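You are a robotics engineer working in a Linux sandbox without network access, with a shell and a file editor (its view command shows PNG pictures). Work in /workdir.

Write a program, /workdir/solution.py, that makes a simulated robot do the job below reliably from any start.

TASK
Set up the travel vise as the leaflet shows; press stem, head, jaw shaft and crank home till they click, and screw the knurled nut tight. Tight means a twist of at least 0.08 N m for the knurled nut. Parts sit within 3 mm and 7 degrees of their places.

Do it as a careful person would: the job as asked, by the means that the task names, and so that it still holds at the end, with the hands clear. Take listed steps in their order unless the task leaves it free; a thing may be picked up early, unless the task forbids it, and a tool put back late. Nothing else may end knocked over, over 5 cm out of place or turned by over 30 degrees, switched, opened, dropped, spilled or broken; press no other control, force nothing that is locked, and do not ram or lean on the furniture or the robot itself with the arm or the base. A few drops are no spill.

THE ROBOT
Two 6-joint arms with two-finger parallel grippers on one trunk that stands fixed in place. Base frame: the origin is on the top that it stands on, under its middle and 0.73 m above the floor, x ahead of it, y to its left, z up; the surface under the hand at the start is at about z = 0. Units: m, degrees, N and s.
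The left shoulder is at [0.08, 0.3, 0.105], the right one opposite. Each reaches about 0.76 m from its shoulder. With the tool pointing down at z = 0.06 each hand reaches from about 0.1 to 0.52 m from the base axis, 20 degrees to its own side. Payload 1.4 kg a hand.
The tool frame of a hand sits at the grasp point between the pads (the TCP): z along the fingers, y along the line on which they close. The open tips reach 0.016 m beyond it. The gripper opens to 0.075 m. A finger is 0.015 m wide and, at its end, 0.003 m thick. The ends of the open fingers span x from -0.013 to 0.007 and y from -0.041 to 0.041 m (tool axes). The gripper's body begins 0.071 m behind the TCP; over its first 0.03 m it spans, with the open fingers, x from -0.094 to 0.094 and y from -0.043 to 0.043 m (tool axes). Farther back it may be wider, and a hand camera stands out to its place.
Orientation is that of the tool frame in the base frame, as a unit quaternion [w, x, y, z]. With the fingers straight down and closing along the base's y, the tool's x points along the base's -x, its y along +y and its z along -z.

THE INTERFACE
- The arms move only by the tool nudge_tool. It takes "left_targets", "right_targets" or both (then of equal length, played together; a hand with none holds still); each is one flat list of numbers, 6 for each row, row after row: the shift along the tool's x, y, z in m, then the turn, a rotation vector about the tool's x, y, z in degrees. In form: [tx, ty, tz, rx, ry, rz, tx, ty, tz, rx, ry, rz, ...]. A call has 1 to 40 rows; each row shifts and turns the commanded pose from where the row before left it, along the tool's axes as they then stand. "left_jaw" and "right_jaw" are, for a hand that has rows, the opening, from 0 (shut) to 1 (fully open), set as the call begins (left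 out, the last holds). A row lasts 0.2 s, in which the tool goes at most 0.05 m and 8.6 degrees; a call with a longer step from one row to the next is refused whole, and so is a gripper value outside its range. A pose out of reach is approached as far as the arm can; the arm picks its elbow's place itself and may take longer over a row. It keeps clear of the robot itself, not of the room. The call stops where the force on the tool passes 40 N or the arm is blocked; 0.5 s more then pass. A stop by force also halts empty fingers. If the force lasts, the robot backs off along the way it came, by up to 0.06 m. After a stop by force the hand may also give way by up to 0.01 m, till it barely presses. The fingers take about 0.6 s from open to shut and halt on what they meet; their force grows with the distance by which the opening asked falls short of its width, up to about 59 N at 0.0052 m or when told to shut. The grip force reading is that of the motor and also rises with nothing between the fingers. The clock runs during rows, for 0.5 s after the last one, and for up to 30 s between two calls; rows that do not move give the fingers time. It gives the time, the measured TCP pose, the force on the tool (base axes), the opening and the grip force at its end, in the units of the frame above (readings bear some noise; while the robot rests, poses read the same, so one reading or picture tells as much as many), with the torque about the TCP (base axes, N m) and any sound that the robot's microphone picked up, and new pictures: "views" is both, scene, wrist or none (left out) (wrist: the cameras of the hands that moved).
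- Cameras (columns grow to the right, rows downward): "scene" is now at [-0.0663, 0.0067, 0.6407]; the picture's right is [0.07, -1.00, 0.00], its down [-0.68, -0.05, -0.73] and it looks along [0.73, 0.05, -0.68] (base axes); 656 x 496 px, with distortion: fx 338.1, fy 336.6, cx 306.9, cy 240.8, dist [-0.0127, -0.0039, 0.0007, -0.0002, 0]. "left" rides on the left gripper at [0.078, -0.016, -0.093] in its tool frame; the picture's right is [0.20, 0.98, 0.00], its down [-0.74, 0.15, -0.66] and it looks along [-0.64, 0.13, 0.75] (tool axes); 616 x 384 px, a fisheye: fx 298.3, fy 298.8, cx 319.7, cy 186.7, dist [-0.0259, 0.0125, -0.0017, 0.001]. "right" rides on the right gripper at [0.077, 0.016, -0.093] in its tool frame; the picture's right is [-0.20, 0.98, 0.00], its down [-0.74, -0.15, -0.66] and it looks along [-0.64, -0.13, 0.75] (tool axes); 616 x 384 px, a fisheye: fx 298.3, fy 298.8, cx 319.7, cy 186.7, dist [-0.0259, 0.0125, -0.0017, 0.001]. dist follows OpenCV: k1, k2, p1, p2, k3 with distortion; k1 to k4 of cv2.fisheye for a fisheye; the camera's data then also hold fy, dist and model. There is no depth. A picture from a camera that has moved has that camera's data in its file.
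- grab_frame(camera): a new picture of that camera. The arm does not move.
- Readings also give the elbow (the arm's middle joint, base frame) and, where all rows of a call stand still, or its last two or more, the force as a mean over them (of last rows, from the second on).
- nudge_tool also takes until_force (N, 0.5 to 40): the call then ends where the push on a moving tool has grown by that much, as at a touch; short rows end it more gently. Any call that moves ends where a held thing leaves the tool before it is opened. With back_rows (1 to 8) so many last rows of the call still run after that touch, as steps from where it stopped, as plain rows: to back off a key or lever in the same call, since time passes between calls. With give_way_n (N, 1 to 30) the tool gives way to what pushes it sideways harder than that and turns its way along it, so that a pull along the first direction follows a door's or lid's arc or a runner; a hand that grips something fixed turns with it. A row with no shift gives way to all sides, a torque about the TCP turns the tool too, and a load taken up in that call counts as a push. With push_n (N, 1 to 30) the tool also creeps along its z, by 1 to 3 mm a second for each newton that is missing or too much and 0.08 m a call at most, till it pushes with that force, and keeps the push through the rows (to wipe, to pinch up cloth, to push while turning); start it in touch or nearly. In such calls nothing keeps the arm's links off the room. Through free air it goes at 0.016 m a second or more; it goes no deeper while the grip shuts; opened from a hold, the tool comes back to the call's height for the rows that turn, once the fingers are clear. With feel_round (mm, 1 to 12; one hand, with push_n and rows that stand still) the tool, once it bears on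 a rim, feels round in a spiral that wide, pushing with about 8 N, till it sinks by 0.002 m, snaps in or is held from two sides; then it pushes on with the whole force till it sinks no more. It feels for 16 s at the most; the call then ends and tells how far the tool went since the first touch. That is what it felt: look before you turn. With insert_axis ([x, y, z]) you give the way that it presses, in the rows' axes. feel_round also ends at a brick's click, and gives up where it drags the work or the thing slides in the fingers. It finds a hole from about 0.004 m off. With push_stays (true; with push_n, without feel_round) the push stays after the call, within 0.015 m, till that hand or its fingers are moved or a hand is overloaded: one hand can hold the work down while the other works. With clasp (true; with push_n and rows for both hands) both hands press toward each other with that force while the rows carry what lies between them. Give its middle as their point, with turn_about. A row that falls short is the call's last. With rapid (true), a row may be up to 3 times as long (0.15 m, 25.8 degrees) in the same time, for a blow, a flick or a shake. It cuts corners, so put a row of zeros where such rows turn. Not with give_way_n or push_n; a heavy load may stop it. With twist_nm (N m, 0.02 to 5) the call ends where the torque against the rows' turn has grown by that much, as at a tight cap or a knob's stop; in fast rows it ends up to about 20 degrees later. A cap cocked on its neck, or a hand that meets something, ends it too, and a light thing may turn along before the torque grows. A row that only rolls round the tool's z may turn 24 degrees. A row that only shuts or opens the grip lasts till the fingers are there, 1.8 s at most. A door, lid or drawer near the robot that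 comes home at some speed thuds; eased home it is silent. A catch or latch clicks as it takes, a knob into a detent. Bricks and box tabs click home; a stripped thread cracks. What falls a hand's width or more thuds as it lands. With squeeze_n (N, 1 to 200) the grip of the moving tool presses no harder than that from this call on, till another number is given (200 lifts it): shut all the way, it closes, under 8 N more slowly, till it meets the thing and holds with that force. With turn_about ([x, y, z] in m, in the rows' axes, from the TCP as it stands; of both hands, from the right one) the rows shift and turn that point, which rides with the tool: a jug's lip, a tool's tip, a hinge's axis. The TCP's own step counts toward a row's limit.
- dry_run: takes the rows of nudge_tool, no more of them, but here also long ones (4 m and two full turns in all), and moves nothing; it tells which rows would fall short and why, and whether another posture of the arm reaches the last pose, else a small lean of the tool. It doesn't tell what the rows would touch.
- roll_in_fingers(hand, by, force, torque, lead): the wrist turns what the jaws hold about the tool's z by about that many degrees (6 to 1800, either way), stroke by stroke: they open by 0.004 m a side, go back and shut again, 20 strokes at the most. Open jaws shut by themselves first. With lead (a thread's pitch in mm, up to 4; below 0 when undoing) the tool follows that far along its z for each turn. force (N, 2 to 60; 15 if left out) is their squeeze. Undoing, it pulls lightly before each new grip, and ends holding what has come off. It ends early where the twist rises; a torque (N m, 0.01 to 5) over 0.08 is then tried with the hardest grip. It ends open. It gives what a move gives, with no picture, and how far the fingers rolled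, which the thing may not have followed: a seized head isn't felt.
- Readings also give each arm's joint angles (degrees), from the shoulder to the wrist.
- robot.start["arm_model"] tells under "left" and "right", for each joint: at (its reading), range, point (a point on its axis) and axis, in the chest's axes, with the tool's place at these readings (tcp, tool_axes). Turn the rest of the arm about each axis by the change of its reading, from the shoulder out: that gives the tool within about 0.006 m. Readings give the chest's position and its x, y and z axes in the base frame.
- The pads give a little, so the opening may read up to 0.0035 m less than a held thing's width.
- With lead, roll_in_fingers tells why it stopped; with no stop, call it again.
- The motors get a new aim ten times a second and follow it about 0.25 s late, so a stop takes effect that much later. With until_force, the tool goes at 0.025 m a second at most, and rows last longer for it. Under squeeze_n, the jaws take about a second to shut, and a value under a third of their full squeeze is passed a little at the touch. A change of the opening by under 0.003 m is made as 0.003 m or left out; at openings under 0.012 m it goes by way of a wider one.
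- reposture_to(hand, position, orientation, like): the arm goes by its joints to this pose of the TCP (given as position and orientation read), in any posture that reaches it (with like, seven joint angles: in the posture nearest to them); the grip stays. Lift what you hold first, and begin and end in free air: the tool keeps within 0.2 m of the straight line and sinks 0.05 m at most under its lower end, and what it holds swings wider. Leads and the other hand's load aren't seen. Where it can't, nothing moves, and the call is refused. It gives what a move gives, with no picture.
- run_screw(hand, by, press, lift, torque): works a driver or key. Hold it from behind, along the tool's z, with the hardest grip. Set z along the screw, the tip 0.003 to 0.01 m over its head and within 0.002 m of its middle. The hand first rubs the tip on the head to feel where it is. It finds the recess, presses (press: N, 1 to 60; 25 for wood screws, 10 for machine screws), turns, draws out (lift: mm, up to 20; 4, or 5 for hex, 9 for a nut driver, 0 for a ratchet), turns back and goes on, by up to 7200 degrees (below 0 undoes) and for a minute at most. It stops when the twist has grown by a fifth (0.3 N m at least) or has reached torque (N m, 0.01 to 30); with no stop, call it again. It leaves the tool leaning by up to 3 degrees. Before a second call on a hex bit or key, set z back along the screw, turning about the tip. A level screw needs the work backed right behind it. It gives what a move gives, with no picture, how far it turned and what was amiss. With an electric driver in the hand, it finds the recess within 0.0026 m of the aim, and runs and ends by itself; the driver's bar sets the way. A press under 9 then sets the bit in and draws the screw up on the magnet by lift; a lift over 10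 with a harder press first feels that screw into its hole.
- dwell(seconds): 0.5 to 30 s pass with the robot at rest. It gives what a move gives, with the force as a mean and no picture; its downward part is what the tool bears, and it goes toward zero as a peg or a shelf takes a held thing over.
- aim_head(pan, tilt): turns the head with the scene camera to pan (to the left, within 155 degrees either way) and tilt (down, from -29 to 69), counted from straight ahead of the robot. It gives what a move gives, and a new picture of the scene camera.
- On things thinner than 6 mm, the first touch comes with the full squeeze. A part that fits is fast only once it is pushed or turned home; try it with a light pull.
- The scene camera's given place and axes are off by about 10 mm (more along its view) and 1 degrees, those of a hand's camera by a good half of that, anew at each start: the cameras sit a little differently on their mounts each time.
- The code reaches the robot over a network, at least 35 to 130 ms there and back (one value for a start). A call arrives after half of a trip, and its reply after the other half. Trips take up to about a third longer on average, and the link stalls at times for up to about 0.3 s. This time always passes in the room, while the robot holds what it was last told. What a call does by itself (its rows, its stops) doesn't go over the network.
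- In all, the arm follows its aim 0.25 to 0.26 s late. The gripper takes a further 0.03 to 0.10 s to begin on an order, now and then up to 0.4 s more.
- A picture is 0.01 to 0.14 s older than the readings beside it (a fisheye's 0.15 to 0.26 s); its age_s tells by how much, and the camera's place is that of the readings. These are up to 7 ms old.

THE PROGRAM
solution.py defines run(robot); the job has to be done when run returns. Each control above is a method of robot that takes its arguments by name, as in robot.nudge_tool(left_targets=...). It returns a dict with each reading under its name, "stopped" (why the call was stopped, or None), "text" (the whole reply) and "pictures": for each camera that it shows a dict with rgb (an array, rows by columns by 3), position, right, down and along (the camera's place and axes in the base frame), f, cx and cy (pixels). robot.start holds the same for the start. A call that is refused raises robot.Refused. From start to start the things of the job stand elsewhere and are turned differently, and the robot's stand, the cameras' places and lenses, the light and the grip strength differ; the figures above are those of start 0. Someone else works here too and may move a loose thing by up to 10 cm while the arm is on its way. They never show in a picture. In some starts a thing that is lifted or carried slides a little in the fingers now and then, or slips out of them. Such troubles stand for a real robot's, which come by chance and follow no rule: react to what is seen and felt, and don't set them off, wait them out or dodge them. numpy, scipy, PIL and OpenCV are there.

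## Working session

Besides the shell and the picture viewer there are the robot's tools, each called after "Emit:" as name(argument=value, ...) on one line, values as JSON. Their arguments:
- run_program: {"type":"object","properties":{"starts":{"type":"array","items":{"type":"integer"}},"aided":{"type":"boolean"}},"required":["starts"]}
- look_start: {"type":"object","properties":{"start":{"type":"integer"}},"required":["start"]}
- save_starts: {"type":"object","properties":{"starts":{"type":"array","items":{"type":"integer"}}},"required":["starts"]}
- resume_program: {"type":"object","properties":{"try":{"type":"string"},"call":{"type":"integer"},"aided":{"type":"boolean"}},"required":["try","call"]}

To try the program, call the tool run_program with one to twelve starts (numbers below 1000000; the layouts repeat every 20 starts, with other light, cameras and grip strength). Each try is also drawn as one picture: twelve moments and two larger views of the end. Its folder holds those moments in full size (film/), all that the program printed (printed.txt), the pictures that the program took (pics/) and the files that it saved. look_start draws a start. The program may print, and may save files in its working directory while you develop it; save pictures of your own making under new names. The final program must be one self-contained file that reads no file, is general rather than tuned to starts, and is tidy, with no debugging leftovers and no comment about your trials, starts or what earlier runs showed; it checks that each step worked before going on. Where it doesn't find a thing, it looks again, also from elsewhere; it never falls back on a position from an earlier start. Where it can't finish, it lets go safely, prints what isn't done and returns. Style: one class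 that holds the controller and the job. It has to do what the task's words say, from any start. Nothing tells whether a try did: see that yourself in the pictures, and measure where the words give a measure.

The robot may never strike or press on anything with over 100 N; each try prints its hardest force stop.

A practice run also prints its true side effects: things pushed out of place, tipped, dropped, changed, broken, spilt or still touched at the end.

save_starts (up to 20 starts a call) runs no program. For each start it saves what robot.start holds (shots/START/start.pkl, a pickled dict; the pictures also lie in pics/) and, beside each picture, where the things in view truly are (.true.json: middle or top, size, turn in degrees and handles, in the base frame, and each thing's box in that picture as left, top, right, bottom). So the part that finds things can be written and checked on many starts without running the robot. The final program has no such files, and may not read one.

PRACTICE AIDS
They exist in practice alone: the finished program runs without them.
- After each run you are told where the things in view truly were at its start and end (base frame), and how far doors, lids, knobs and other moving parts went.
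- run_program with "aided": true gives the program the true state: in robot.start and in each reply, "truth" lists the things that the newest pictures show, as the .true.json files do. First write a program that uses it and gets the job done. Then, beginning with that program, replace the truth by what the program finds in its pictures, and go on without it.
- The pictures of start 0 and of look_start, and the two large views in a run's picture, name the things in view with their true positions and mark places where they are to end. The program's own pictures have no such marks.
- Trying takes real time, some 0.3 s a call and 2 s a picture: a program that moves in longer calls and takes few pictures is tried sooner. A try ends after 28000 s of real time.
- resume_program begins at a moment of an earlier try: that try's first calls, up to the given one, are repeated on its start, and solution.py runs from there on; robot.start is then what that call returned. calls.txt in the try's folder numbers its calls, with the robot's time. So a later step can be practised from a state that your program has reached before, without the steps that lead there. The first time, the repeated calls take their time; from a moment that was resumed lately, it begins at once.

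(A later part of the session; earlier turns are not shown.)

```bash
cd /workdir && cat src/h_plan.py src/j_job.py src/z_run.py
```

```text
    def reachable(self, hand, tool):
        """A pose, turned about the TCP as far as the ends of the joints need it to be."""
        arm, weights = self.arms[hand], np.array([0.01, 0.01, 0.01, 1, 1, 1])
        low, high = arm.limits + arm.offset + np.radians([[3, 3, 20, 3, 3, 3], [-3] * 6])
        q = angles_for(arm.base, tool)
        for _ in range(6 * ((q < low) | (q > high)).any()):
            q = np.clip(q, low, high)
            free, back = (q > low) & (q < high), inverse(tool_at(arm.base, q))
            rows = weights[:, None] * (adjoint(back) @ jacobian(arm.base, q))[:, free]
            q[free] += np.clip(np.linalg.lstsq(rows, weights * to_twist(back @ tool), rcond=None)[0], -0.3, 0.3)
        return tool_at(arm.base, np.clip(q, low, high))

    def aim_camera(self, hand, points, name, distance, slope, across=0 * X):
        """Brings a hand's camera to where it sees points, looking down by the sine of a slope and across a direction.
        False if there is no such place."""
        arm, mount, middle = self.arms[hand], self.things[EYES[hand]].local, points.mean(0)
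        swing = np.arctan2(*(middle - arm.base)[1::-1])
        angles = np.radians(list(itertools.product(range(60, 200, 10), range(-60, 61, 15), range(-90, 91, 30))))
        tools = np.tile(np.eye(4), (len(angles), 1, 1))
        tools[:, :3, :3] = (rotations(Z, swing) @ rotations(Y, angles[:, 0]) @ rotations(X, angles[:, 1])
                            @ rotations(Z, angles[:, 2]))
        sight = unit(np.array([-0.38, -0.09 * np.sign(mount[1, 3]), 0.92]))
        tools[:, :3, 3] = middle - tools[:, :3, :3] @ (mount[:3, 3] + distance * sight)
        q, sights = angles_for(arm.base, tools), tools[:, :3, :3] @ sight
        costs = self.strain(hand, tools) + 0.2 * np.abs(q - arm.q).sum(1) + 8 * ramp(np.abs(q[:, 0]), 1.4, 2.2)
        costs += 4 * np.abs(sights[:, 2] + slope) + 3 * (unit(sights[:, :2]) @ unit(across[:2])) ** 4
        obstacles, options = self.obstacles(hand) + self.clutter, [(np.inf, None)] * 8
        for k in np.argsort(costs)[:200]:
            if costs[k] < min(options[7][0], options[0][0] + 3) and self.clearance(hand, q[k:k + 1], WIDEST, obstacles) > 0.02:
                eye = tools[k] @ mount
                seen = carry(inverse(eye), points)
                lost = hidden(seen, self.screens(hand, name, eye)) | ~in_picture(arm.lens, seen)
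                options = sorted(options + [(costs[k] + 6 * lost.mean(), k)], key=lambda option: option[0])
        for (cost, k), effort in zip(options[:8] + options[:4], [0] * 8 + [400] * 4):
            path = cost < np.inf and self.way_to(hand, q[k], WIDEST, effort, False)
            if path:
                self.follow(hand, path, WIDEST)
                return True
        return False

    def seats(self, name):
        """The poses in which a part may sit in the vise."""
        if name == 'pedestal':
            return [self.site]
        fit = FITS[name]
        parent = self.world(fit.parent) if fit.parent in self.done else self.seats(fit.parent)[0]
        return [parent @ seat for seat in fit.seats]

    def lying(self, name):
        """The pose of a part to plan with: clear of the table, even if it seems to reach into it."""
        return shift(max(0.7 * MM - carry(self.world(name), HULLS[name])[:, 2].min(), 0) * Z) @ self.world(name)

    def room_on_table(self, name, places, keep_site_free=True):
        """How far a part at each of these poses is from all else on the table."""
        shape = LOAD_BALLS[name]
        spheres = np.concatenate([shape[:, :3] @ places[:, :3, :3].transpose(0, 2, 1) + places[:, None, :3, 3],
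                                  np.broadcast_to(shape[:, 3:], (len(places), len(shape), 1))], -1)
        solids = [(self.shape(other).solids, self.world(other)) for other in self.bodies()
                  if other != name and self.things[other].parent not in HANDS]
        solids += [item[:2] for item in self.clutter] + [(MAST, np.eye(4))] + keep_site_free * [(WORK_ROOM, self.site)]
        solids += [(LINKS[hand][0], shift(arm.base)) for hand, arm in self.arms.items()]
        return np.min([distance_to(*item, spheres, 0.04) for item in solids], axis=0)

    def stages(self, name):
        """Free poses on the table at which a part can be set down, with a cost for being near other things or
        near where it was set down before."""
        look, middle = LOOKS[name], MODELS[name].middle
        stances = [stance for stance in look.stances if not stance.stand]
        stances += look.knocked if name in self.fumbled or not stances else []
        places = np.array([shift([x, y, 0]) @ turn(Z, yaw) @ shift(-carry(stance.pose, middle) * [1, 1, 0]) @ stance.pose
                           for x in np.arange(0.17, 0.43, 0.05) for y in np.arange(-0.25, 0.21, 0.05)
                           for stance in stances for yaw in range(0, 360, 30)])
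        room = self.room_on_table(name, places)
        chosen = np.argsort(self.random.uniform(0, 0.004, len(room)) - room)[:max(300, 150 * len(stances))]
        chosen = chosen[room[chosen] > 0.012]
        middles = places[chosen, :3] @ np.r_[middle, 1]
        used = sum(np.linalg.norm(middles - point, axis=1) < 0.06 for point in self.staged[name])
        return places[chosen], ramp(room[chosen], 0.04, 0.01) + used

    def passable(self, name, hand, grips, k, tool, back, more=()):
        """The opening with which the hand can take or leave a part in a grip at a tool pose, or None. It carries it
        as far as back, and keeps clear of some more obstacles."""
        base = self.arms[hand].base
        obstacles = self.obstacles(hand, (name, other_hand(hand))) + self.clutter + list(more)
        q = angles_for(base, np.array([shift(t * back) @ tool for t in (0, 0.3, 0.6, 1)]))
        if self.clearance(hand, q, grips.widths[k], obstacles).min() < -1 * MM:
            return None
        q = angles_for(base, np.array([self.reachable(hand, tool @ shift(-t * HOVER * Z)) for t in (0, 0.3, 0.6, 1)]))
        obstacles.append((MODELS[name].solids, tool @ inverse(grips.poses[k]), 0))
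        for extra, needed in ((0.024, 3 * MM), (0.016, 1 * MM), (0.012, -1 * MM)):
            rooms = self.clearance(hand, q, min(grips.widths[k] + extra, WIDEST), obstacles, floor=needed + 1 * MM)
            if rooms.min() > needed and rooms[-1] > 4 * MM:
                return min(grips.widths[k] + extra, WIDEST)
        return None

    def handling(self, name, places, back=LIFT * Z, lean=0):
        """What it costs each hand to hold a part in each grip at these places, and to move back from there by a vector.
        With a lean, the part is turned by that about the line of the pads and stands on an edge."""
        grips = GRIPS[name]
        local = grips.poses @ shift(PAD) @ turn(Y, lean) @ shift(-PAD)
        ups, drops = np.einsum('pi,kij->pkj', places[:, 2], local), np.zeros((len(places), len(local)))
        if lean:
            rows, stance = np.unique(np.round(places[:, 2], 6), axis=0, return_inverse=True)
            heights = np.einsum('pi,kij->pkj', rows, local @ np.linalg.inv(grips.poses))
            drops = ((heights[..., :3] @ HULLS[name].T).min(-1) + heights[..., 3])[stance.ravel()]
        tips = ups[..., 3] - drops + 0.016 * ups[..., 2] - np.abs(ups[..., 1]) * (grips.widths / 2 + 0.008)
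        body = ups[..., 3] - drops - 0.061 * ups[..., 2] - 0.08 * np.abs(ups[..., 0])
        p, k = np.nonzero((tips - 5 * MM * np.abs(ups[..., 0]) + 2 * MM * ups[..., 0] > 1.5 * MM) & (body > 0.01))
        step = Record(back=back, costs=np.full((len(places), len(HANDS), len(local)), np.inf, np.float32), openings={},
                      tool=lambda p, k: places[p] @ local[k] - drops[p, k][..., None, None] * np.outer(np.r_[Z, 0], np.r_[0 * Z, 1]))
        for h, hand in enumerate(HANDS):
            step.costs[p, h, k] = self.strain(hand, step.tool(p, k)) + 0.5 * self.strain(hand, shift(back) @ step.tool(p, k))
        return step

    def plan(self, name, aside=False):
        """The first of the cheapest moves that bring a part to its seat: the hand, the grip, the opening, and either
        the seat's number or the place on the table where it is to be gripped anew. None if there is no such move."""
        grips, fit, seats = GRIPS[name], FITS.get(name), np.array(self.seats(name))
        rolls = range(0, 360, 15 if name == 'nut' and self.world(name)[2, 2] < 0.9 else 360)
        first = self.handling(name, self.lying(name) @ np.array([turn(Z, roll) for roll in rolls]))
        last = self.handling(name, seats, seats[0, :3, :3] @ -fit.way * (fit.travel + 0.012) if fit else LIFT * Z)
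        first.costs += grips.costs + self.penalties[name]
        last.costs += self.fitting_costs(name, seats) + self.penalties[name]
        entered = self.entered(name)
        if entered:
            last.costs[np.argsort([gap(seat, self.world(name))[1] for seat in seats])[1:]] = np.inf
        takes, leaves = None, []

        def least(costs):
            return tuple(np.unravel_index(np.argmin(costs), costs.shape))

        def holds(step, index):
            place, hand, k = index
            if index not in step.openings:
                step.openings[index] = self.passable(name, HANDS[hand], grips, k, step.tool(place, k), step.back)
            if step.openings[index] is None:
                step.costs[index] = np.inf
            return step.openings[index]

        for _ in range(1200):
            held, lying = [np.minimum(last.costs.min(0), 20 if aside else np.inf)], [None]
            if takes is None and not entered and (aside or (first.costs + held[0]).min() > REGRIP + 1.5):
                stages, crowding = self.stages(name)
                takes = self.handling(name, stages)
                takes.costs += grips.costs
                for lean in range(-LEANS.get(name, 0), LEANS.get(name, 0) + 1, 10):
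                    leaves.append(self.handling(name, stages, lean=lean))
                    leaves[-1].costs += crowding[:, None, None] + REGRIP + abs(lean) / 8
            if takes:
                leaving = np.minimum.reduce([leave.costs for leave in leaves])
                for _ in range(3):
                    lying.append((takes.costs + held[-1]).min((1, 2)))
                    held.append((leaving + lying[-1][:, None, None]).min(0))
            totals = first.costs.min(0) + held
            totals[0] += np.inf if aside else 0
            regrips, hand, k = least(totals)
            if totals.min() == np.inf:
                break
            roll = np.argmin(first.costs[:, hand, k])
            steps = [(first, (roll, hand, k))]
            for left in range(regrips, 0, -1):
                index = (np.argmin(leaving[:, hand, k] + lying[left]), hand, k)
                hand, k = least(takes.costs[index[0]] + held[left - 1])
                steps += [(min(leaves, key=lambda leave: leave.costs[index]), index), (takes, (index[0], hand, k))]
            steps.append((last, (np.argmin(last.costs[:, hand, k]), hand, k)))
            if all([holds(*step) for step in steps[:2 if aside else None]]):
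                step, (place, hand, k) = steps[1]
                self.reframe(name, turn(Z, rolls[roll]))
                return Record(name=name, hand=HANDS[hand], grip=k, opening=holds(*steps[0]),
                              seat=place if step is last else None,
                              place=step.tool(place, k) @ inverse(grips.poses[k]), cost=totals.min())
        return None

    def plan_haul(self, name):
        """A pinch that lifts a part where no proper grip fits, best one in which it can be laid down as it was laid
        out: the hand, the grip, the opening, and the point that the fingers close on."""
        grips = loose_grips(name, self.lying(name))
        tools = self.lying(name) @ grips.poses
        costs = np.array([self.strain(hand, tools) + self.strain(hand, shift(LIFT * Z) @ tools) for hand in HANDS])
        costs += grips.costs + 4 * ramp(overturned(name, -grips.poses[:, :3, 2]), 55, 135)
        costs += self.random.uniform(0, 1, costs.shape)
        for h, k in zip(*np.unravel_index(np.argsort(costs, axis=None)[:np.isfinite(costs).sum()], costs.shape)):
            opening = self.passable(name, HANDS[h], grips, k, tools[k], LIFT * Z)
            if opening:
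                return HANDS[h], grips.poses[k], opening, grips.handles[k]
        spheres = np.r_[carry(self.world(name), MODELS[name].middle), MODELS[name].radius][None]
        self.clutter = [item for item in self.clutter if distance_to(*item[:2], spheres) > 0.03]
        raise RuntimeError(f'the {name} lies where no hand can get at it')

    def fitting_costs(self, name, seats):
        """What speaks against each grip for putting a part in its seat: a finger that is in the way, a hand that leaves
        no room for the bracing one, or a wrist that can't turn the nut to and fro."""
        poses = GRIPS[name].poses
        costs = np.zeros((len(seats), 2, len(poses)))
        if name in FITS:
            costs[..., np.abs(poses[:, :3, 1] @ FITS[name].way) > 0.9] = np.inf
        if name in BRACING:
            lean, least = np.arcsin(np.clip(poses[:, :3, 2] @ FITS[name].way, -1, 1)) / DEG, BRACING[name].lean
            costs += np.where(lean < least, np.inf, ramp(lean, least + 15, least))
            costs += 3 * np.abs((seats[:, None] @ poses)[:, None, :, 2, 1])
            costs[:, HANDS.index(BRACING[name].hand)] = np.inf
        if name in STEEPEST:
            costs += np.where(steep(name, poses), 0, 2 if name == 'stem' and not self.entered(name) else np.inf)
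        if name == 'nut':
            for sign, (stroke, most) in itertools.product((-1, 1), ((SHORTEST_STROKE + 10, np.inf), (STROKE, 1.5))):
                turned_seats = seats @ turn(Z, sign * stroke / 2)
                costs += np.minimum(self.handling(name, turned_seats, FITS[name].travel * Z).costs / 2, most)
        return costs


    # ------------------------------------------------------------ the job

    def lose(self, name):
        """Notes that a part has to be looked for anew, and that it may lie in any way."""
        if self.things[name].parent in HANDS:
            self.arms[self.things[name].parent].burden = 0
        self.last_places[name] = carry(self.world(name), MODELS[name].middle)
        self.forget(name)
        self.fumbled.add(name)

    def recover(self):
        """Frees the hands after a step has failed, and makes the grip that it failed in less welcome."""
        move, self.move = self.move, None
        if move:
            poses = GRIPS[move.name].poses
            alike = np.einsum('kij,ij->k', poses[:, :3, :3], poses[move.grip, :3, :3]) > 2.9
            self.penalties[move.name][HANDS.index(move.hand)] += alike
        for hand in HANDS:
            name = self.held(hand)
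            if name and self.arms[hand].opening < 1 * MM:
                self.lose(name)
                self.withdraw(hand)
            elif name and self.entered(name, 3.5 * MM):
                self.fumbled.add(name)
                if not self.leave(name, self.depth(name, FITS[name].seats[0])):
                    self.lose(name)
            elif name:
                back = -0.015 * self.way(name) if self.entered(name, -0.01) else 0 * X
                self.glide(hand, shift(back) @ self.world(hand), 0.004, gain=0)
                self.dismiss()
                self.set_down(name)
        self.dismiss()

    def set_pedestal(self):
        """Clears a site that both hands can work at, and puts the pedestal there."""
        for name in LOOKS:
            if name not in self.things:
                self.find(name)
        for name in FITS:
            spheres = np.c_[carry(self.world(name), LOAD_BALLS[name][:, :3]), LOAD_BALLS[name][:, 3]]
            if self.things[name].parent is None and distance_to(WORK_ROOM, self.site, spheres) < 0:
                self.fetch(name, aside=True)
        self.put('pedestal', self.fetch('pedestal').place)
        self.find('pedestal')
        if np.greater(gap(self.world('pedestal'), self.site), (0.02, 10)).any():
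            raise RuntimeError('the pedestal does not stand where it was put')

    def sits(self, name):
        """Whether a part is down in its seat; in doubt, it is looked at from the side."""
        if not self.entered(name, FITS[name].travel - 2 * MM):
            hand = self.visit(carry(self.world(name), LOAD_BALLS[name][:8, :3]), name, 0.17, 0.3)
            if hand:
                self.loosen(name, spread(1, 0.5 + 2 * np.abs(FITS[name].way)))
                self.look(hand, name)
        return self.entered(name, FITS[name].travel - 2.7 * MM)

    def mount(self, name):
        """Puts a part into the vise, and makes sure that it has clicked or that it sits there."""
        fit = FITS[name]
        self.find('pedestal')
        for _ in range(2):
            if name not in self.clicked:
                self.insert(name, fit.seats[self.fetch(name).seat])
                if not self.leave(name, HOME * (fit.clicks and name not in self.clicked)) and name not in self.clicked:
                    self.lose(name)
                    self.find(name)
            if name in self.clicked or not fit.clicks and self.sits(name):
                return
            self.fumbled.add(name)
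        raise RuntimeError(f'the {name} does not sit in its place')

    def attempt(self, action, *arguments, tries=10):
        """Tries a step until it works."""
        for _ in range(tries):
            try:
                self.recover()
                action(*arguments)
                self.move = None
                return True
            except Exception as trouble:
                print(f'trouble: {trouble}')
        return False

    def clear_hands(self):
        for hand in HANDS:
            if self.held(hand):
                self.let_go(hand)
                self.lose(self.held(hand))
            self.park(hand)

    def build(self):
        """Does the job, step by step."""
        self.attempt(self.overview)
        for name in ('pedestal', *FITS):
            if not (self.attempt(self.mount, name) if name in FITS else self.attempt(self.set_pedestal)):
                break
            self.done.append(name)
            print(f'the {name} is in place')
        self.attempt(self.clear_hands, tries=3)
        undone = [name for name in ('pedestal', *FITS) if name not in self.done]
        print(f'not done: {", ".join(undone)}' if undone else 'the vise is set up')


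def run(robot):
    ViseBuilder(robot).build()
```

```bash
cd /workdir && sed -n 1,330p src/i_act.py
```

```text
    # ------------------------------------------------------------ finding

    def nearest_hands(self, point):
        """The free hands, the nearest first."""
        return sorted((hand for hand in HANDS if not self.held(hand) and hand != self.helper),
                      key=lambda hand: np.linalg.norm(self.arms[hand].base - point))

    def visit(self, points, name=None, distance=0.18, slope=0.8, across=0 * X):
        """Brings a free hand's camera to where it sees points. Gives the hand, or None."""
        hands = self.nearest_hands(points.mean(0))
        for attempt, hand in enumerate(hands[:1] + hands):
            if attempt and other_hand(hand) in hands:
                self.park(other_hand(hand))
            if self.aim_camera(hand, points, name, distance, slope, across):
                return hand
        return None

    def confirm(self, name, knocked=False):
        """Looks closely at the place where a part is thought to be, from two sides if need be, and follows it if it
        lies farther off. What was taken for another part in the same place is forgotten."""
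        shape, first, across = MODELS[name], carry(self.world(name), LOOKS[name].anchor), 0 * X
        for _ in range(4):
            point, points = carry(self.world(name), LOOKS[name].anchor), carry(self.world(name), shape.spots[::6])
            hand = self.visit(points, name, 0.16 + shape.radius, 0.8, across)
            view = hand and self.look(hand)
            if not (hand and any(self.spot(view, hand, name, point, reach, knocked) for reach in (0.06, 0.17))):
                if not hand or across.any():
                    break
                across = point - self.world(EYES[hand])[:3, 3]
            elif np.linalg.norm(carry(self.world(name), LOOKS[name].anchor) - point) < 0.04:
                self.things[name].rough = False
                for other in [other for other in LOOKS if other in self.things and self.things[other].rough]:
                    if np.linalg.norm(carry(self.world(other), LOOKS[other].anchor) - point) < 0.015:
                        self.forget(other)
                return True
        self.misleading.append((name, first))
        self.forget(name)
        return False

    def outlooks(self, last):
        """Pictures in which to look for a lost part, each with the reach round its last place that is searched in it:
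        from above, then from the hands, there first and then all over the table."""
        for hand in self.nearest_hands(0 * X):
            self.park(hand)
        for reach in (0.2, 1):
            yield 'scene', self.picture('scene'), reach
        for place in [last * [1, 1, 0], *sorted(LOOKOUTS, key=lambda place: np.linalg.norm(place - last))]:
            hand = self.visit(place[None], distance=0.28)
            if hand:
                yield hand, self.look(hand), 1

    def find_in_vise(self, name):
        """Looks whether a part has stayed in its seat, or somewhere on its way there."""
        fit, shape = FITS[name], MODELS[name]
        seats = [fit.seats[0] @ shift(-depth * fit.way) for depth in np.arange(0.003, fit.travel, 0.01)]
        hand = self.visit(np.vstack([carry(self.world(fit.parent) @ seat, shape.spots[::25]) for seat in seats]), None, 0.2)
        if not hand:
            return False
        view, loose = self.look(hand), spread(3, 1 + 4 * np.abs(fit.way))
        place = inverse(self.world(EYES[hand])) @ self.world(fit.parent)
        best = max((match(view, shape, place @ seat, 2 * loose, self.screens(hand)) for seat in seats), key=quality)
        if quality(best) < SURE + 0.05 or best.seen.share < 0.3:
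            return False
        self.attach(name, fit.parent, inverse(place) @ best.place, loose)
        self.absorb(name, EYES[hand], best)
        return True

    def perches(self, name, hand, place):
        """The likeliest poses, round a place, in which a hand's picture shows a part resting on other things."""
        view, eye, fits = self.look(hand), self.world(EYES[hand]), []
        for height in np.arange(4) * 0.025:
            fits += detect(view, shift(-height * Z) @ eye, LOOKS[name], [resting(name, up) for up in SPHERE],
                           self.screens(hand, name), lambda points: np.linalg.norm(points - place[:2], axis=1) < 0.13,
                           12, TUMBLED)
        worlds = [eye @ fit.place for fit in sorted(fits, key=lambda fit: -fit.worth) if fit.worth > SURE - 0.03]
        return [world for world in worlds if abs(self.room_on_table(name, world[None], False)[0]) < 0.012
                and carry(world, HULLS[name])[:, 2].min() > -8 * MM][:5]

    def step_aside(self, name, world, hand):
        """Brings a camera to where it sees a part from another side than this hand's does. Gives its hand, or None."""
        points = carry(world, MODELS[name].spots[::6])
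        across = points.mean(0) - self.world(EYES[hand])[:3, 3]
        return self.visit(points, name, 0.16 + MODELS[name].radius, 0.7, across)

    def find_perched(self, name, place):
        """Looks round a place for a part that rests on other things, in any attitude. What one picture suggests has to
        show from two more sides."""
        about, known = adjoint(shift(LOOKS[name].anchor)), [self.world(name)] if name in self.things else []
        loose = about @ spread(8, 6) @ about.T
        for across in around(Z, X, (0, 90, 45))[:1 if known else 3]:
            hand = self.visit(np.array([[*place[:2], z] for z in (0.01, 0.04, 0.07)]), name, 0.26, 0.75, across)
            guesses = hand and known + self.perches(name, hand, place)
            hand = guesses and self.step_aside(name, guesses[0], hand)
            if not hand:
                continue
            view, eye = self.look(hand), self.world(EYES[hand])
            fit = max((match(view, MODELS[name], inverse(eye) @ guess, loose, self.screens(hand, name), 1500)
                       for guess in guesses), key=quality)
            if quality(fit) > SURE and fit.seen.share > 0.3:
                self.attach(name, None, eye @ fit.place, loose)
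                self.absorb(name, EYES[hand], fit)
                self.loosen(name, loose / 9)
                hand = self.step_aside(name, self.world(name), hand)
                if hand and self.look(hand, name).seen[name] or known:
                    return True
                self.forget(name)
        return False

    def orient_nut(self):
        """Looks at one end of the nut, and turns its model over if the dark hole says so."""
        shape, nut = MODELS['nut'], self.things['nut']
        hand = self.visit(carry(nut.local, shape.spots[::6]), 'nut', 0.17, 0.7, np.cross(nut.local[:3, 2], Z))
        view = hand and self.look(hand, 'nut')
        if hand and view.seen['nut']:
            place = inverse(self.world(EYES[hand])) @ nut.local
            facing = place[:3, 2] @ unit(place[:3, 3])
            middle, rim = (carry(place, ring(Z, 0, radius) * MM + (facing < 0) * 2 * shape.middle) for radius in (1, 6))
            holed = np.divide(*(np.median(sample(view.rgb, project(view, points))) for points in (middle, rim))) < 0.65
            if abs(facing) > 0.35 and not hidden(middle, self.screens(hand, 'nut')).any() and holed != (facing > 0):
                self.reframe('nut', shift(shape.middle) @ turn(X, 180) @ shift(-shape.middle))

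    def hunt(self, name):
        """Looks for a part wherever it may have got to. True once it is found."""
        knocked, last = name in self.fumbled, self.last_places.get(name, 0.35 * X)
        if knocked and name in FITS and FITS[name].parent in self.done and self.find_in_vise(name):
            return True
        for k, (camera, view, reach) in enumerate(self.outlooks(last)):
            if self.spot(view, camera, name, last, reach, knocked) and self.confirm(name, knocked):
                return True
            if knocked and k == 3 and self.find_perched(name, last):
                return True
        return knocked and self.find_perched(name, carry(self.site, 0.06 * X))

    def find(self, name):
        """Makes sure of where a part is."""
        if name in self.things and not self.things[name].rough:
            return
        if name in self.things and self.things[name].parent in self.done:
            self.forget(name)
        if not (name in self.things and self.confirm(name, name in self.fumbled) or self.hunt(name)):
            self.misleading = []
            self.fumbled.add(name)
            raise RuntimeError(f'the {name} was not found')
        if name in self.fumbled and self.things[name].parent is None:
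            if self.things[name].laid and self.room_on_table(name, self.world(name)[None], False)[0] < 1 * MM:
                self.find_perched(name, carry(self.world(name), LOOKS[name].anchor))
            if name == 'nut':
                self.orient_nut()

    # ------------------------------------------------------------ taking and leaving

    def withdraw(self, hand):
        """Draws a hand back along its fingers."""
        self.glide(hand, self.reachable(hand, self.world(hand) @ shift(-HOVER * Z)), 0.008, gain=0)

    def missing(self, view, name):
        """Whether a part should show in a picture and doesn't, nor anything that is joined to it. If so, it has to be
        looked for anew."""
        whole = self.done if name in self.done else [name]
        verdicts = [view.seen.get(part) for part in whole]
        if False in verdicts and True not in verdicts:
            self.things[whole[0]].rough = True
        return self.things[whole[0]].rough

    def reach_for(self, hand, name, grip, opening):
        """Brings the open fingers round a part. False if it is not where it was."""
        planned = self.world(name)
        self.travel(hand, self.reachable(hand, planned @ grip @ shift(-HOVER * Z)), opening)
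        for back in (HOVER, HOVER / 2):
            self.settle(hand, self.reachable(hand, self.world(name) @ grip @ shift(-back * Z)), 2 * MM, 3)
            if self.missing(self.look(hand, name), name):
                return False
            if np.greater(gap(planned @ grip, self.world(name) @ grip), (0.012, 10 if name != 'nut' else 180)).any():
                return False
        self.glide(hand, self.world(name) @ grip @ shift(-4 * MM * Z), 0.005)
        self.settle(hand, self.world(name) @ grip)
        return True

    def shut(self, hand, width, force=200):
        """Grips something of a width; if the fingers find something else, they open again and withdraw."""
        opening = self.arms[hand].opening
        self.set_jaw(hand, 0, squeeze_n=force)
        if -4.5 * MM < self.arms[hand].opening - width < 2 * MM:
            return True
        self.set_jaw(hand, opening)
        self.withdraw(hand)
        return False

    def pick(self, name, move):
        """Grips a part and lifts it. False if it was not where it was thought to be."""
        hand, grip, width = move.hand, GRIPS[name].poses[move.grip], GRIPS[name].widths[move.grip]
        if not self.reach_for(hand, name, grip, move.opening):
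            return False
        miss = (inverse(self.world(name) @ grip) @ self.world(hand))[:3, 3] * [1, 0, 1]
        if not self.shut(hand, width):
            self.things[name].rough = True
            return False
        pads, droop = adjoint(grip @ shift(PAD)), 6 if name == 'pedestal' else 1.5
        self.attach(name, hand, inverse(grip @ shift(miss)), pads @ spread(droop, [0.8, 0.4, 0.8]) @ pads.T)
        self.arms[hand].burden = WEIGHTS.get(name, 0.3)
        if not self.entered(name):
            self.glide(hand, shift(LIFT * Z) @ self.world(hand), 0.006)
        self.check_hold(hand, name)
        return True

    def check_hold(self, hand, name):
        """Looks how a part sits in the fingers; if it does not show as it should, it may have slid or swung far."""
        pads = adjoint(inverse(self.things[name].local) @ shift(PAD))
        for loose in (spread(0, 0), spread([4, 12, 4], [5, 0.5, 5]), spread([4, 30, 4], [6, 0.5, 6])):
            if self.arms[hand].opening < 1 * MM:
                raise RuntimeError(f'the {name} slipped out of the fingers')
            self.loosen(name, pads @ loose @ pads.T)
            if self.look(hand, name).seen[name] is not False:
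                return
        raise RuntimeError(f'the {name} does not sit in the fingers as it should')

    def let_go(self, hand, extra=0.016):
        width = self.arms[hand].opening
        self.set_jaw(hand, width + 0.006)
        self.set_jaw(hand, width + extra)

    def lower(self, name, tool, heights):
        """Lowers a held part through heights over a pose of the tool until it bears, and lets go of it."""
        hand = self.things[name].parent
        for height in heights:
            self.glide(hand, shift(height * Z) @ tool, gain=0)
            if self.world(hand)[2, 3] - tool[2, 3] - height > 3.5 * MM:
                break
        self.arms[hand].burden = 0
        self.glide(hand, shift(-2 * MM * Z) @ self.world(hand), gain=0)
        reached = self.world(name)
        self.let_go(hand)
        self.lay(name, reached, 3, 2)
        self.staged[name].append(carry(reached, MODELS[name].middle))
        self.things[name].rough = True
        self.withdraw(hand)

    def put(self, name, place):
        """Sets a held part down on the table."""
        hand = self.things[name].parent

        def tool(height):
            return shift(height * Z) @ place @ inverse(self.things[name].local)
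        self.travel(hand, tool(LIFT))
        self.settle(hand, tool(0.012), 1.5 * MM)
        self.check_hold(hand, name)
        self.settle(hand, tool(0.006), 1.5 * MM)
        self.lower(name, tool(0), np.arange(4, -9, -1.5) * MM)
        if name not in self.fumbled:
            self.things[name].rough = False
            if not self.look(hand, name).seen[name]:
                self.things[name].rough = True
                self.fumbled.add(name)

    def set_down(self, name, overturn=False):
        """Puts a held part on a free place of the table, however it sits in the fingers; if need be it is let go
        leaning, a little above the table, or right where it is. To overturn it, it is laid on another of its sides."""
        self.fumbled.add(name)
        hand, (places, costs) = self.things[name].parent, self.stages(name)
        arm, obstacles = self.arms[hand], self.obstacles(hand, (other_hand(hand),)) + self.clutter
        alike, unusual = places[:, 2, :3] @ self.world(name)[2, :3], overturned(name, places[:, 2, :3])
        costs = costs + np.sqrt(unusual) / 2 + (20 * (alike > 0.95) * (unusual > 5) if overturn else -2 * alike)
        leans = np.vstack([self.random.normal(size=(len(places), 3)) * [k, k, 0] for k in range(0, 36, 3)])
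        drops = np.maximum(self.random.uniform(-0.03, 0.025, len(leans)), 0)
        places, costs = np.tile(places, (12, 1, 1)), np.tile(costs, 12) + np.linalg.norm(leans, axis=1) / 8 + drops / 0.01
        places[:, :3, :3] = Rotation.from_rotvec(leans * DEG).as_matrix() @ places[:, :3, :3]
        places[:, 2, 3] = 0.005 + drops - (places[:, 2, :3] @ HULLS[name].T).min(1)
        tools, opening = places @ inverse(self.things[name].local), arm.opening + 0.016
        costs += sum(self.strain(hand, t) for t in (tools, shift(LIFT * Z) @ tools, tools @ shift(-HOVER * Z)))

        def roomy(k):
            q = angles_for(arm.base, np.array([tools[k], shift(LIFT * Z) @ tools[k], tools[k] @ shift(-HOVER * Z)]))
            return self.clearance(hand, q, opening, obstacles, floor=0.003) > 0.004
        for k in itertools.islice((k for k in np.argsort(costs)[:np.isfinite(costs).sum()] if roomy(k).all()), 3):
            path = self.way_to(hand, angles_for(arm.base, shift(LIFT * Z) @ tools[k]), None)
            if path:
                self.follow(hand, path, None)
                self.settle(hand, shift(0.006 * Z) @ tools[k], 1.5 * MM)
                break
        spheres = hand_balls(hand, opening)
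        room = min(carry(self.world(name), HULLS[name])[:, 2].min() + 0.012,
                   (carry(self.world(hand), spheres[:, :3])[:, 2] - spheres[:, 3]).min() + 2 * MM)
        self.lower(name, self.world(hand), -np.arange(0, room, 2 * MM))

    def haul(self, name):
        """Lifts a part out of a corner and sets it down in the open, or on another side if it lay there already."""
        overturn = self.room_on_table(name, self.world(name)[None], False)[0] > 0.012
        hand, grip, opening, handle = self.plan_haul(name)
        if self.reach_for(hand, name, grip, opening):
            self.set_jaw(hand, 0, squeeze_n=40)
            self.attach(name, hand, shift(-carry(inverse(grip), handle) * Y) @ inverse(grip), np.zeros((6, 6)))
            self.loosen(name, adjoint(shift(handle)) @ spread(10, 3) @ adjoint(shift(handle)).T)
            self.arms[hand].burden = WEIGHTS.get(name, 0.3)
            if self.arms[hand].opening < 1 * MM:
                raise RuntimeError(f'the {name} escaped the fingers')
            self.glide(hand, shift(LIFT * Z) @ self.world(hand), 0.006)
            self.look(hand, name)
            self.set_down(name, overturn)

    def fetch(self, name, aside=False):
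        """Takes a part with a grip in which it can go to its seat, or only puts it aside. Gives the move."""
        for k in range(8):
            self.find(name)
            move = self.move = self.plan(name, aside)
            if move is None and (k > 4 or self.entered(name)):
                break
            if move is None:
                self.haul(name)
            elif self.pick(name, move):
                if move.seat is not None:
                    return move
                self.put(name, move.place)
                if aside:
                    return move
        raise RuntimeError(f'the {name} could not be taken')

    # ------------------------------------------------------------ fitting

    def offset(self, name, seat):
        """Where the mouth of a part is, from its place when the part sits in its seat."""
        fit = FITS[name]
        return carry(inverse(self.world(fit.parent) @ seat) @ self.world(name), fit.mouth) - fit.mouth

    def depth(self, name, seat):
        """How far a part still has to go."""
        return -self.offset(name, seat) @ FITS[name].way

    def entered(self, name, lead=2 * MM):
        """Whether a part is in its place in the vise, at least by a lead."""
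```

```bash
cd /workdir && sed -n 330,600p src/i_act.py
```

```text
        """Whether a part is in its place in the vise, at least by a lead."""
        fit = FITS.get(name)
        return bool(fit and fit.parent in self.done and -0.01 < self.depth(name, fit.seats[0]) < fit.travel - lead
                    and np.linalg.norm(np.cross(self.offset(name, fit.seats[0]), fit.way)) < 6 * MM)

    def holding(self, name, seat, depth, aside=0 * X, wiggle=0):
        """The tool's pose that holds a part at this depth before its seat; wiggles tip and turn it about its mouth."""
        fit = FITS[name]
        tip = turn(turn(fit.way, 145 * wiggle)[:3, :3] @ Y, 2 * (wiggle > 0)) @ turn(fit.way, (0, 2, -2)[wiggle % 3])
        return (self.world(fit.parent) @ seat @ shift(fit.mouth + aside - depth * fit.way) @ tip @ shift(-fit.mouth)
                @ inverse(self.things[name].local))

    def pushing(self, hand, tool, force):
        """The command that holds a pose and pushes with a force at the pads."""
        return self.command_for(hand, tool) + self.give(hand, self.angles(hand), force, PAD)

    def push(self, hand, tool, force, rows=2):
        """Holds a pose and pushes; a hand that steadies the vise pushes back."""
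        aims = {hand: self.pushing(hand, tool, force)}
        if self.steady_aim is not None:
            aims[self.helper] = self.steady_aim + self.give(self.helper, self.angles(self.helper), -force, PAD)
        rows = max(rows, *(int(np.abs(aim - self.arms[h].aim).max() / (3 * DEG)) + 1 for h, aim in aims.items()))
        self.drive({h: np.linspace(self.arms[h].aim, aim, rows + 1)[1:] for h, aim in aims.items()})

    def way(self, name):
        return self.world(FITS[name].parent)[:3, :3] @ FITS[name].way

    def feed(self, name, seat, until, step, most):
        """Moves a held part on toward its seat. Where it catches, the push grows to a force and it is wiggled."""
        hand, force, stalls, depth = self.things[name].parent, 0, 0, self.depth(name, seat)
        while depth > until and stalls < (2 if depth < HOME else most + 2):
            self.push(hand, self.holding(name, seat, depth - step, wiggle=max(stalls - 2, 0)), force * self.way(name))
            if depth - self.depth(name, seat) > 0.8 * MM:
                depth, stalls, force = self.depth(name, seat), 0, max(force - 0.5, 0)
            else:
                stalls, force = stalls + 1, min(force + 1, most)
        return depth

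    def seek(self, name, seat, until):
        """Rubs a held part round the mouth of its place in a growing spiral, till it drops in."""
        hand, fit, depth = self.things[name].parent, FITS[name], self.depth(name, seat)
        middle, radius, offset = 0 * X, 1.5 * MM, self.offset(name, seat)
        for angles in np.arange(0, 10 * 360, 30).reshape(-1, 4):
            lead, roll = min(depth, self.depth(name, seat)) - 2 * MM, 3 * np.sin(angles[0] * 0.4 * DEG)
            tools = [self.holding(name, seat @ turn(fit.way, roll), lead, middle + radius * aside)
                     for aside in around(fit.way, Y, angles)]
            self.drive({hand: [self.pushing(hand, tool, self.way(name)) for tool in tools]})
            before, offset = offset, self.offset(name, seat)
            aside = offset - (offset @ fit.way) * fit.way
            if self.depth(name, seat) < max(until, depth - 2.5 * MM) or np.linalg.norm(aside) > 6 * MM:
                return
            middle = middle - 0.3 * aside
            radius += (0.25 if np.linalg.norm(offset - before) > 1.5 * MM else 0.7) * MM
            if radius > 0.013:
                return

    def centre(self, name, seat):
        """Takes into the filter that the mouth of a held part is in its place."""
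        fit = FITS[name]
        sideways = (np.eye(3) - np.outer(fit.way, fit.way)) / (0.6 * MM)
        rows = sideways @ np.c_[-skew(fit.mouth), np.eye(3)]
        self.loosen(name, spread(0, 1.5))
        self.update(self.relative(name, fit.parent), rows.T @ rows, -rows.T @ sideways @ self.offset(name, seat))

    def watch(self, name, seat, slope, across):
        """Brings the free hand's camera to where it sees a held part and its place."""
        hand, fit = other_hand(self.things[name].parent), FITS[name]
        mouth = carry(self.world(fit.parent) @ seat, fit.mouth - fit.travel * fit.way)
        points = mouth + 0.014 * np.array([Z, -Z, Z / 2, -Z / 2, X / 2, -X / 2, Y / 2, -Y / 2])
        spots = MODELS[name].spots[np.linalg.norm(MODELS[name].spots - fit.mouth, axis=1) < 0.025]
        points = np.vstack([points, carry(self.world(name), spots[::len(spots) // 8 + 1])])
        if self.aim_camera(hand, points, name, 0.22, slope, across):
            self.helper = hand

    def brace(self, name, seat):
        """Grips the vise with the free hand, to push back against a part that goes in from the side."""
        hand, part, fit = BRACING[name].hand, BRACING[name].part, FITS[name]
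        grips, step = GRIPS[part], self.handling(part, self.world(part)[None], 0 * X)
        way, tools = self.world(fit.parent)[:3, :3] @ fit.way, self.world(part) @ grips.poses
        costs = step.costs[0, HANDS.index(hand)] + grips.costs + 3 * np.abs(tools[:, 2, 1]) + tools[:, :3, 2] @ way
        costs[np.abs(grips.widths - BRACING[name].width * MM) > MM] = np.inf
        for margin, k in itertools.product((0.018, 0.008), np.argsort(costs)[:min(np.isfinite(costs).sum(), 30)]):
            holder = [(solids, shift(depth * way) @ place, margin) for solids, place in self.arm_solids(other_hand(hand))
                      for depth in (0, self.depth(name, seat))]
            opening = self.passable(part, hand, grips, k, tools[k], 0 * X, holder)
            if opening:
                break
        else:
            raise RuntimeError(f'no hold on the {part} was found')
        self.helper = hand
        if not (self.reach_for(hand, part, grips.poses[k], opening) and self.shut(hand, grips.widths[k])):
            raise RuntimeError(f'the {part} could not be held')
        self.steady_aim = self.arms[hand].aim
        self.loosen('pedestal', table_spread(self.world('pedestal'), 0 * X, 0.5, 0.7, 0.1))

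    def dismiss(self):
        """The helping hand lets go of the vise, if it holds it, and goes away."""
        hand, bracing = self.helper, self.steady_aim is not None
        self.helper = self.steady_aim = None
        if bracing:
            self.let_go(hand)
            self.loosen('pedestal', table_spread(self.world('pedestal'), 0 * X, 1, 1.5, 0.1))
            self.withdraw(hand)
            self.look(hand)
        if hand:
            self.park(hand)

    def align(self, name, seat, distances):
        """Brings a held part in line with its place, a little short of it, till new pictures change nothing."""
        hand, travel = self.things[name].parent, FITS[name].travel
        for distance in distances:
            self.settle(hand, self.holding(name, seat, travel + distance))
            before = self.holding(name, seat, travel)
            self.check_hold(hand, name)
            if self.helper:
                self.look(self.helper)
            if distance == distances[-1] and gap(before, self.holding(name, seat, travel))[0] < 0.6 * MM:
                break

    def engage(self, name, seat):
        """Starts a held part into its place; after a miss it draws back and is looked at from another side."""
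        hand, fit = self.things[name].parent, FITS[name]
        inside = fit.travel - (2 if name == 'nut' else 5) * MM
        for across in around(Z, self.world(fit.parent)[:3, 3] - self.world(EYES[hand])[:3, 3], (0, 50, -50)):
            if name not in BRACING:
                self.watch(name, seat, 0.45, across)
            self.align(name, seat, (0.012, 0.005, 0.005, 0.005))
            self.settle(hand, self.holding(name, seat, fit.travel + 0.004), 0.6 * MM)
            for distance in (3, 2, 1, 0):
                self.glide(hand, self.holding(name, seat, fit.travel + distance * MM), gain=0.4)
            if self.feed(name, seat, inside, 2.5 * MM, 2) > inside:
                self.seek(name, seat, inside)
                self.feed(name, seat, inside, 2.5 * MM, 4)
            self.check_hold(hand, name)
            if name == 'nut':
                inside = min(inside, self.depth(name, seat) - 2 * MM)
            if self.start_thread(seat) if name == 'nut' else self.entered(name, 3.5 * MM):
                return self.centre(name, seat)
            self.push(hand, self.holding(name, seat, fit.travel + 0.006), 0 * X)
        raise RuntimeError(f'the {name} did not go in')

    def strength(self, hand, way):
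        """The hardest push along a way before the command leads the hand too far or the fingers slide."""
        give = self.give(hand, self.angles(hand), way, PAD)
        return min(STRONGEST, 23.5 * DEG / np.abs(give).max())

    def press(self, name, seat):
        """Pushes a part home with a growing force, until it clicks."""
        hand, way, depth = self.things[name].parent, self.way(name), self.depth(name, seat)
        most = min(self.strength(pusher, way) for pusher in (hand, self.helper) if pusher)
        for k, force in enumerate(np.minimum(np.arange(6, 40, 2), most)):
            depth = max(min(depth, self.depth(name, seat) + force * FLEX), 0)
            self.push(hand, self.holding(name, seat, depth - 2 * MM, wiggle=max(k - 5, 0)), force * way, 3)
            if name in self.clicked:
                break
        self.push(hand, self.holding(name, seat, 0 if name in self.clicked else depth), 0 * X, 5)
        if name not in self.clicked:
            raise RuntimeError(f'the {name} did not click')

    def slide(self, name, seat):
        """Takes a collar down the stem until it bears."""
        hand, depth = self.things[name].parent, self.feed(name, seat, 0, 5 * MM, 9)
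        if depth > HOME:
            raise RuntimeError(f'the {name} jammed')
        self.push(hand, self.holding(name, seat, depth - 2 * MM), 4 * self.way(name))

    def stroke(self, seat):
        """The angles from a seat of the nut, clockwise, between which the hand that holds it can turn."""
        hand, angles = self.things['nut'].parent, np.arange(0, 101, 10)
        ends = []
        for sign in (-1, 1):
            tools = np.array([self.holding('nut', seat @ turn(-Z, sign * a), FITS['nut'].travel) for a in angles])
            rooms = self.clearance(hand, angles_for(self.arms[hand].base, tools), 0.028, self.obstacles(hand, self.done))
            ends.append(sign * angles[np.cumprod((self.strain(hand, tools) < np.inf) & (rooms > 5 * MM))[1:].sum()])
        if ends[1] - ends[0] < SHORTEST_STROKE:
            raise RuntimeError('the wrist cannot turn the nut in this grip')
        return ends

    def swing(self, seat, angle, depth, force=0):
        """Turns the hand about the stud to an angle from a seat of the nut, and pushes. Gives the twist it meets."""
        hand, start = self.things['nut'].parent, -heading(inverse(self.world('head') @ seat) @ self.world('nut'))
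        angles = np.linspace(start, angle, int(abs(angle - start) / 7) + 3)[1:]
        self.drive({hand: [self.pushing(hand, self.holding('nut', seat @ turn(-Z, a), depth), -force * Z) for a in angles]})
        return self.now[hand + '_ft_torque'][2]

    def start_thread(self, seat):
        """Turns the nut back and then on, and tries it with a light pull."""
        self.dismiss()
        for angle, force in zip(self.stroke(seat), (2, 4)):
            self.swing(seat, angle, self.depth('nut', seat) - 1.5 * MM, force)
        self.swing(seat, angle, self.depth('nut', seat), 1)
        depth = self.depth('nut', seat)
        self.swing(seat, angle, depth + 2 * MM, -3)
        if self.depth('nut', seat) < depth + 2.2 * MM and self.entered('nut', 0):
            return True
        for angle in (angle, 0):
            self.swing(seat, angle, FITS['nut'].travel + 0.006)
        return False

    def screw(self, seat):
        """Turns the nut down stroke by stroke, until the fingers slip on it with more twist than makes it tight.
        A first stroke with open fingers tells the wrist's own friction; the last turn takes the head's play back."""
        hand, (first, last), height = self.things['nut'].parent, self.stroke(seat), 2 * MM
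        idle, twists = [], []
        while len(twists) < 200:
            self.push(hand, self.world(hand), 0 * X)
            self.set_jaw(hand, 0.028)
            self.swing(seat, first, height)
            self.settle(hand, self.holding('nut', seat @ turn(-Z, first), height), 0.7 * MM, 4)
            if idle and not self.shut(hand, 0.018, 34 if len(twists) < 140 else 50):
                self.lose('nut')
                raise RuntimeError('the nut did not stay on the stud')
            angles = np.arange(first + 20, last + 1, 20)
            if not idle:
                idle = [self.swing(seat, angle, height) for angle in angles]
                continue
            for angle in angles:
                twists.append(self.swing(seat, angle, height, 1.5 * (len(twists) < 40)) - np.mean(idle))
                recent = np.sort(twists[-5:])
                if len(recent) == 5 and recent[2] > TIGHT and recent[4] > 1.4 * TIGHT:
                    self.swing(seat, angle - 6, height)
                    return
        raise RuntimeError('the nut did not come tight')

    def insert(self, name, seat):
        """Brings a held part to its seat in the vise, or on from where it sits. A stem that sticks, or is held too
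        much from the side, is left to drop in before it is pressed."""
        hand, fit, entered = self.things[name].parent, FITS[name], self.entered(name)
        if not entered:
            self.travel(hand, self.holding(name, seat, fit.travel + 0.012))
        if name in BRACING:
            for slope, across in () if entered else ((0.9, 0 * X), (0.1, self.way(name))):
                self.watch(name, seat, slope, across)
                self.align(name, seat, (0.012, 0.007))
            self.brace(name, seat)
        if not entered:
            self.engage(name, seat)
        if name not in BRACING:
            self.dismiss()
        if name == 'nut':
            self.screw(seat)
        elif fit.clicks:
            stuck = self.feed(name, seat, 0, 5 * MM, 3) > 2 * HOME
            if name != 'stem' or entered or not stuck and steep(name, self.world(hand)):
                self.press(name, seat)
        else:
            self.slide(name, seat)

    def leave(self, name, depth):
        """Lets go of a part at a depth before its seat, and looks at it. True if it shows."""
        hand, fit = self.things[name].parent, FITS[name]
        self.push(hand, self.world(hand), 0 * X)
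        self.let_go(hand)
        self.arms[hand].burden = 0
        loose = spread(3, 1 + (1 if name in self.clicked else 3) * np.abs(fit.way))
        self.attach(name, fit.parent, fit.seats[0] @ shift(-depth * fit.way), loose)
        self.withdraw(hand)
        self.dismiss()
        return self.look(hand, name).seen[name]
```

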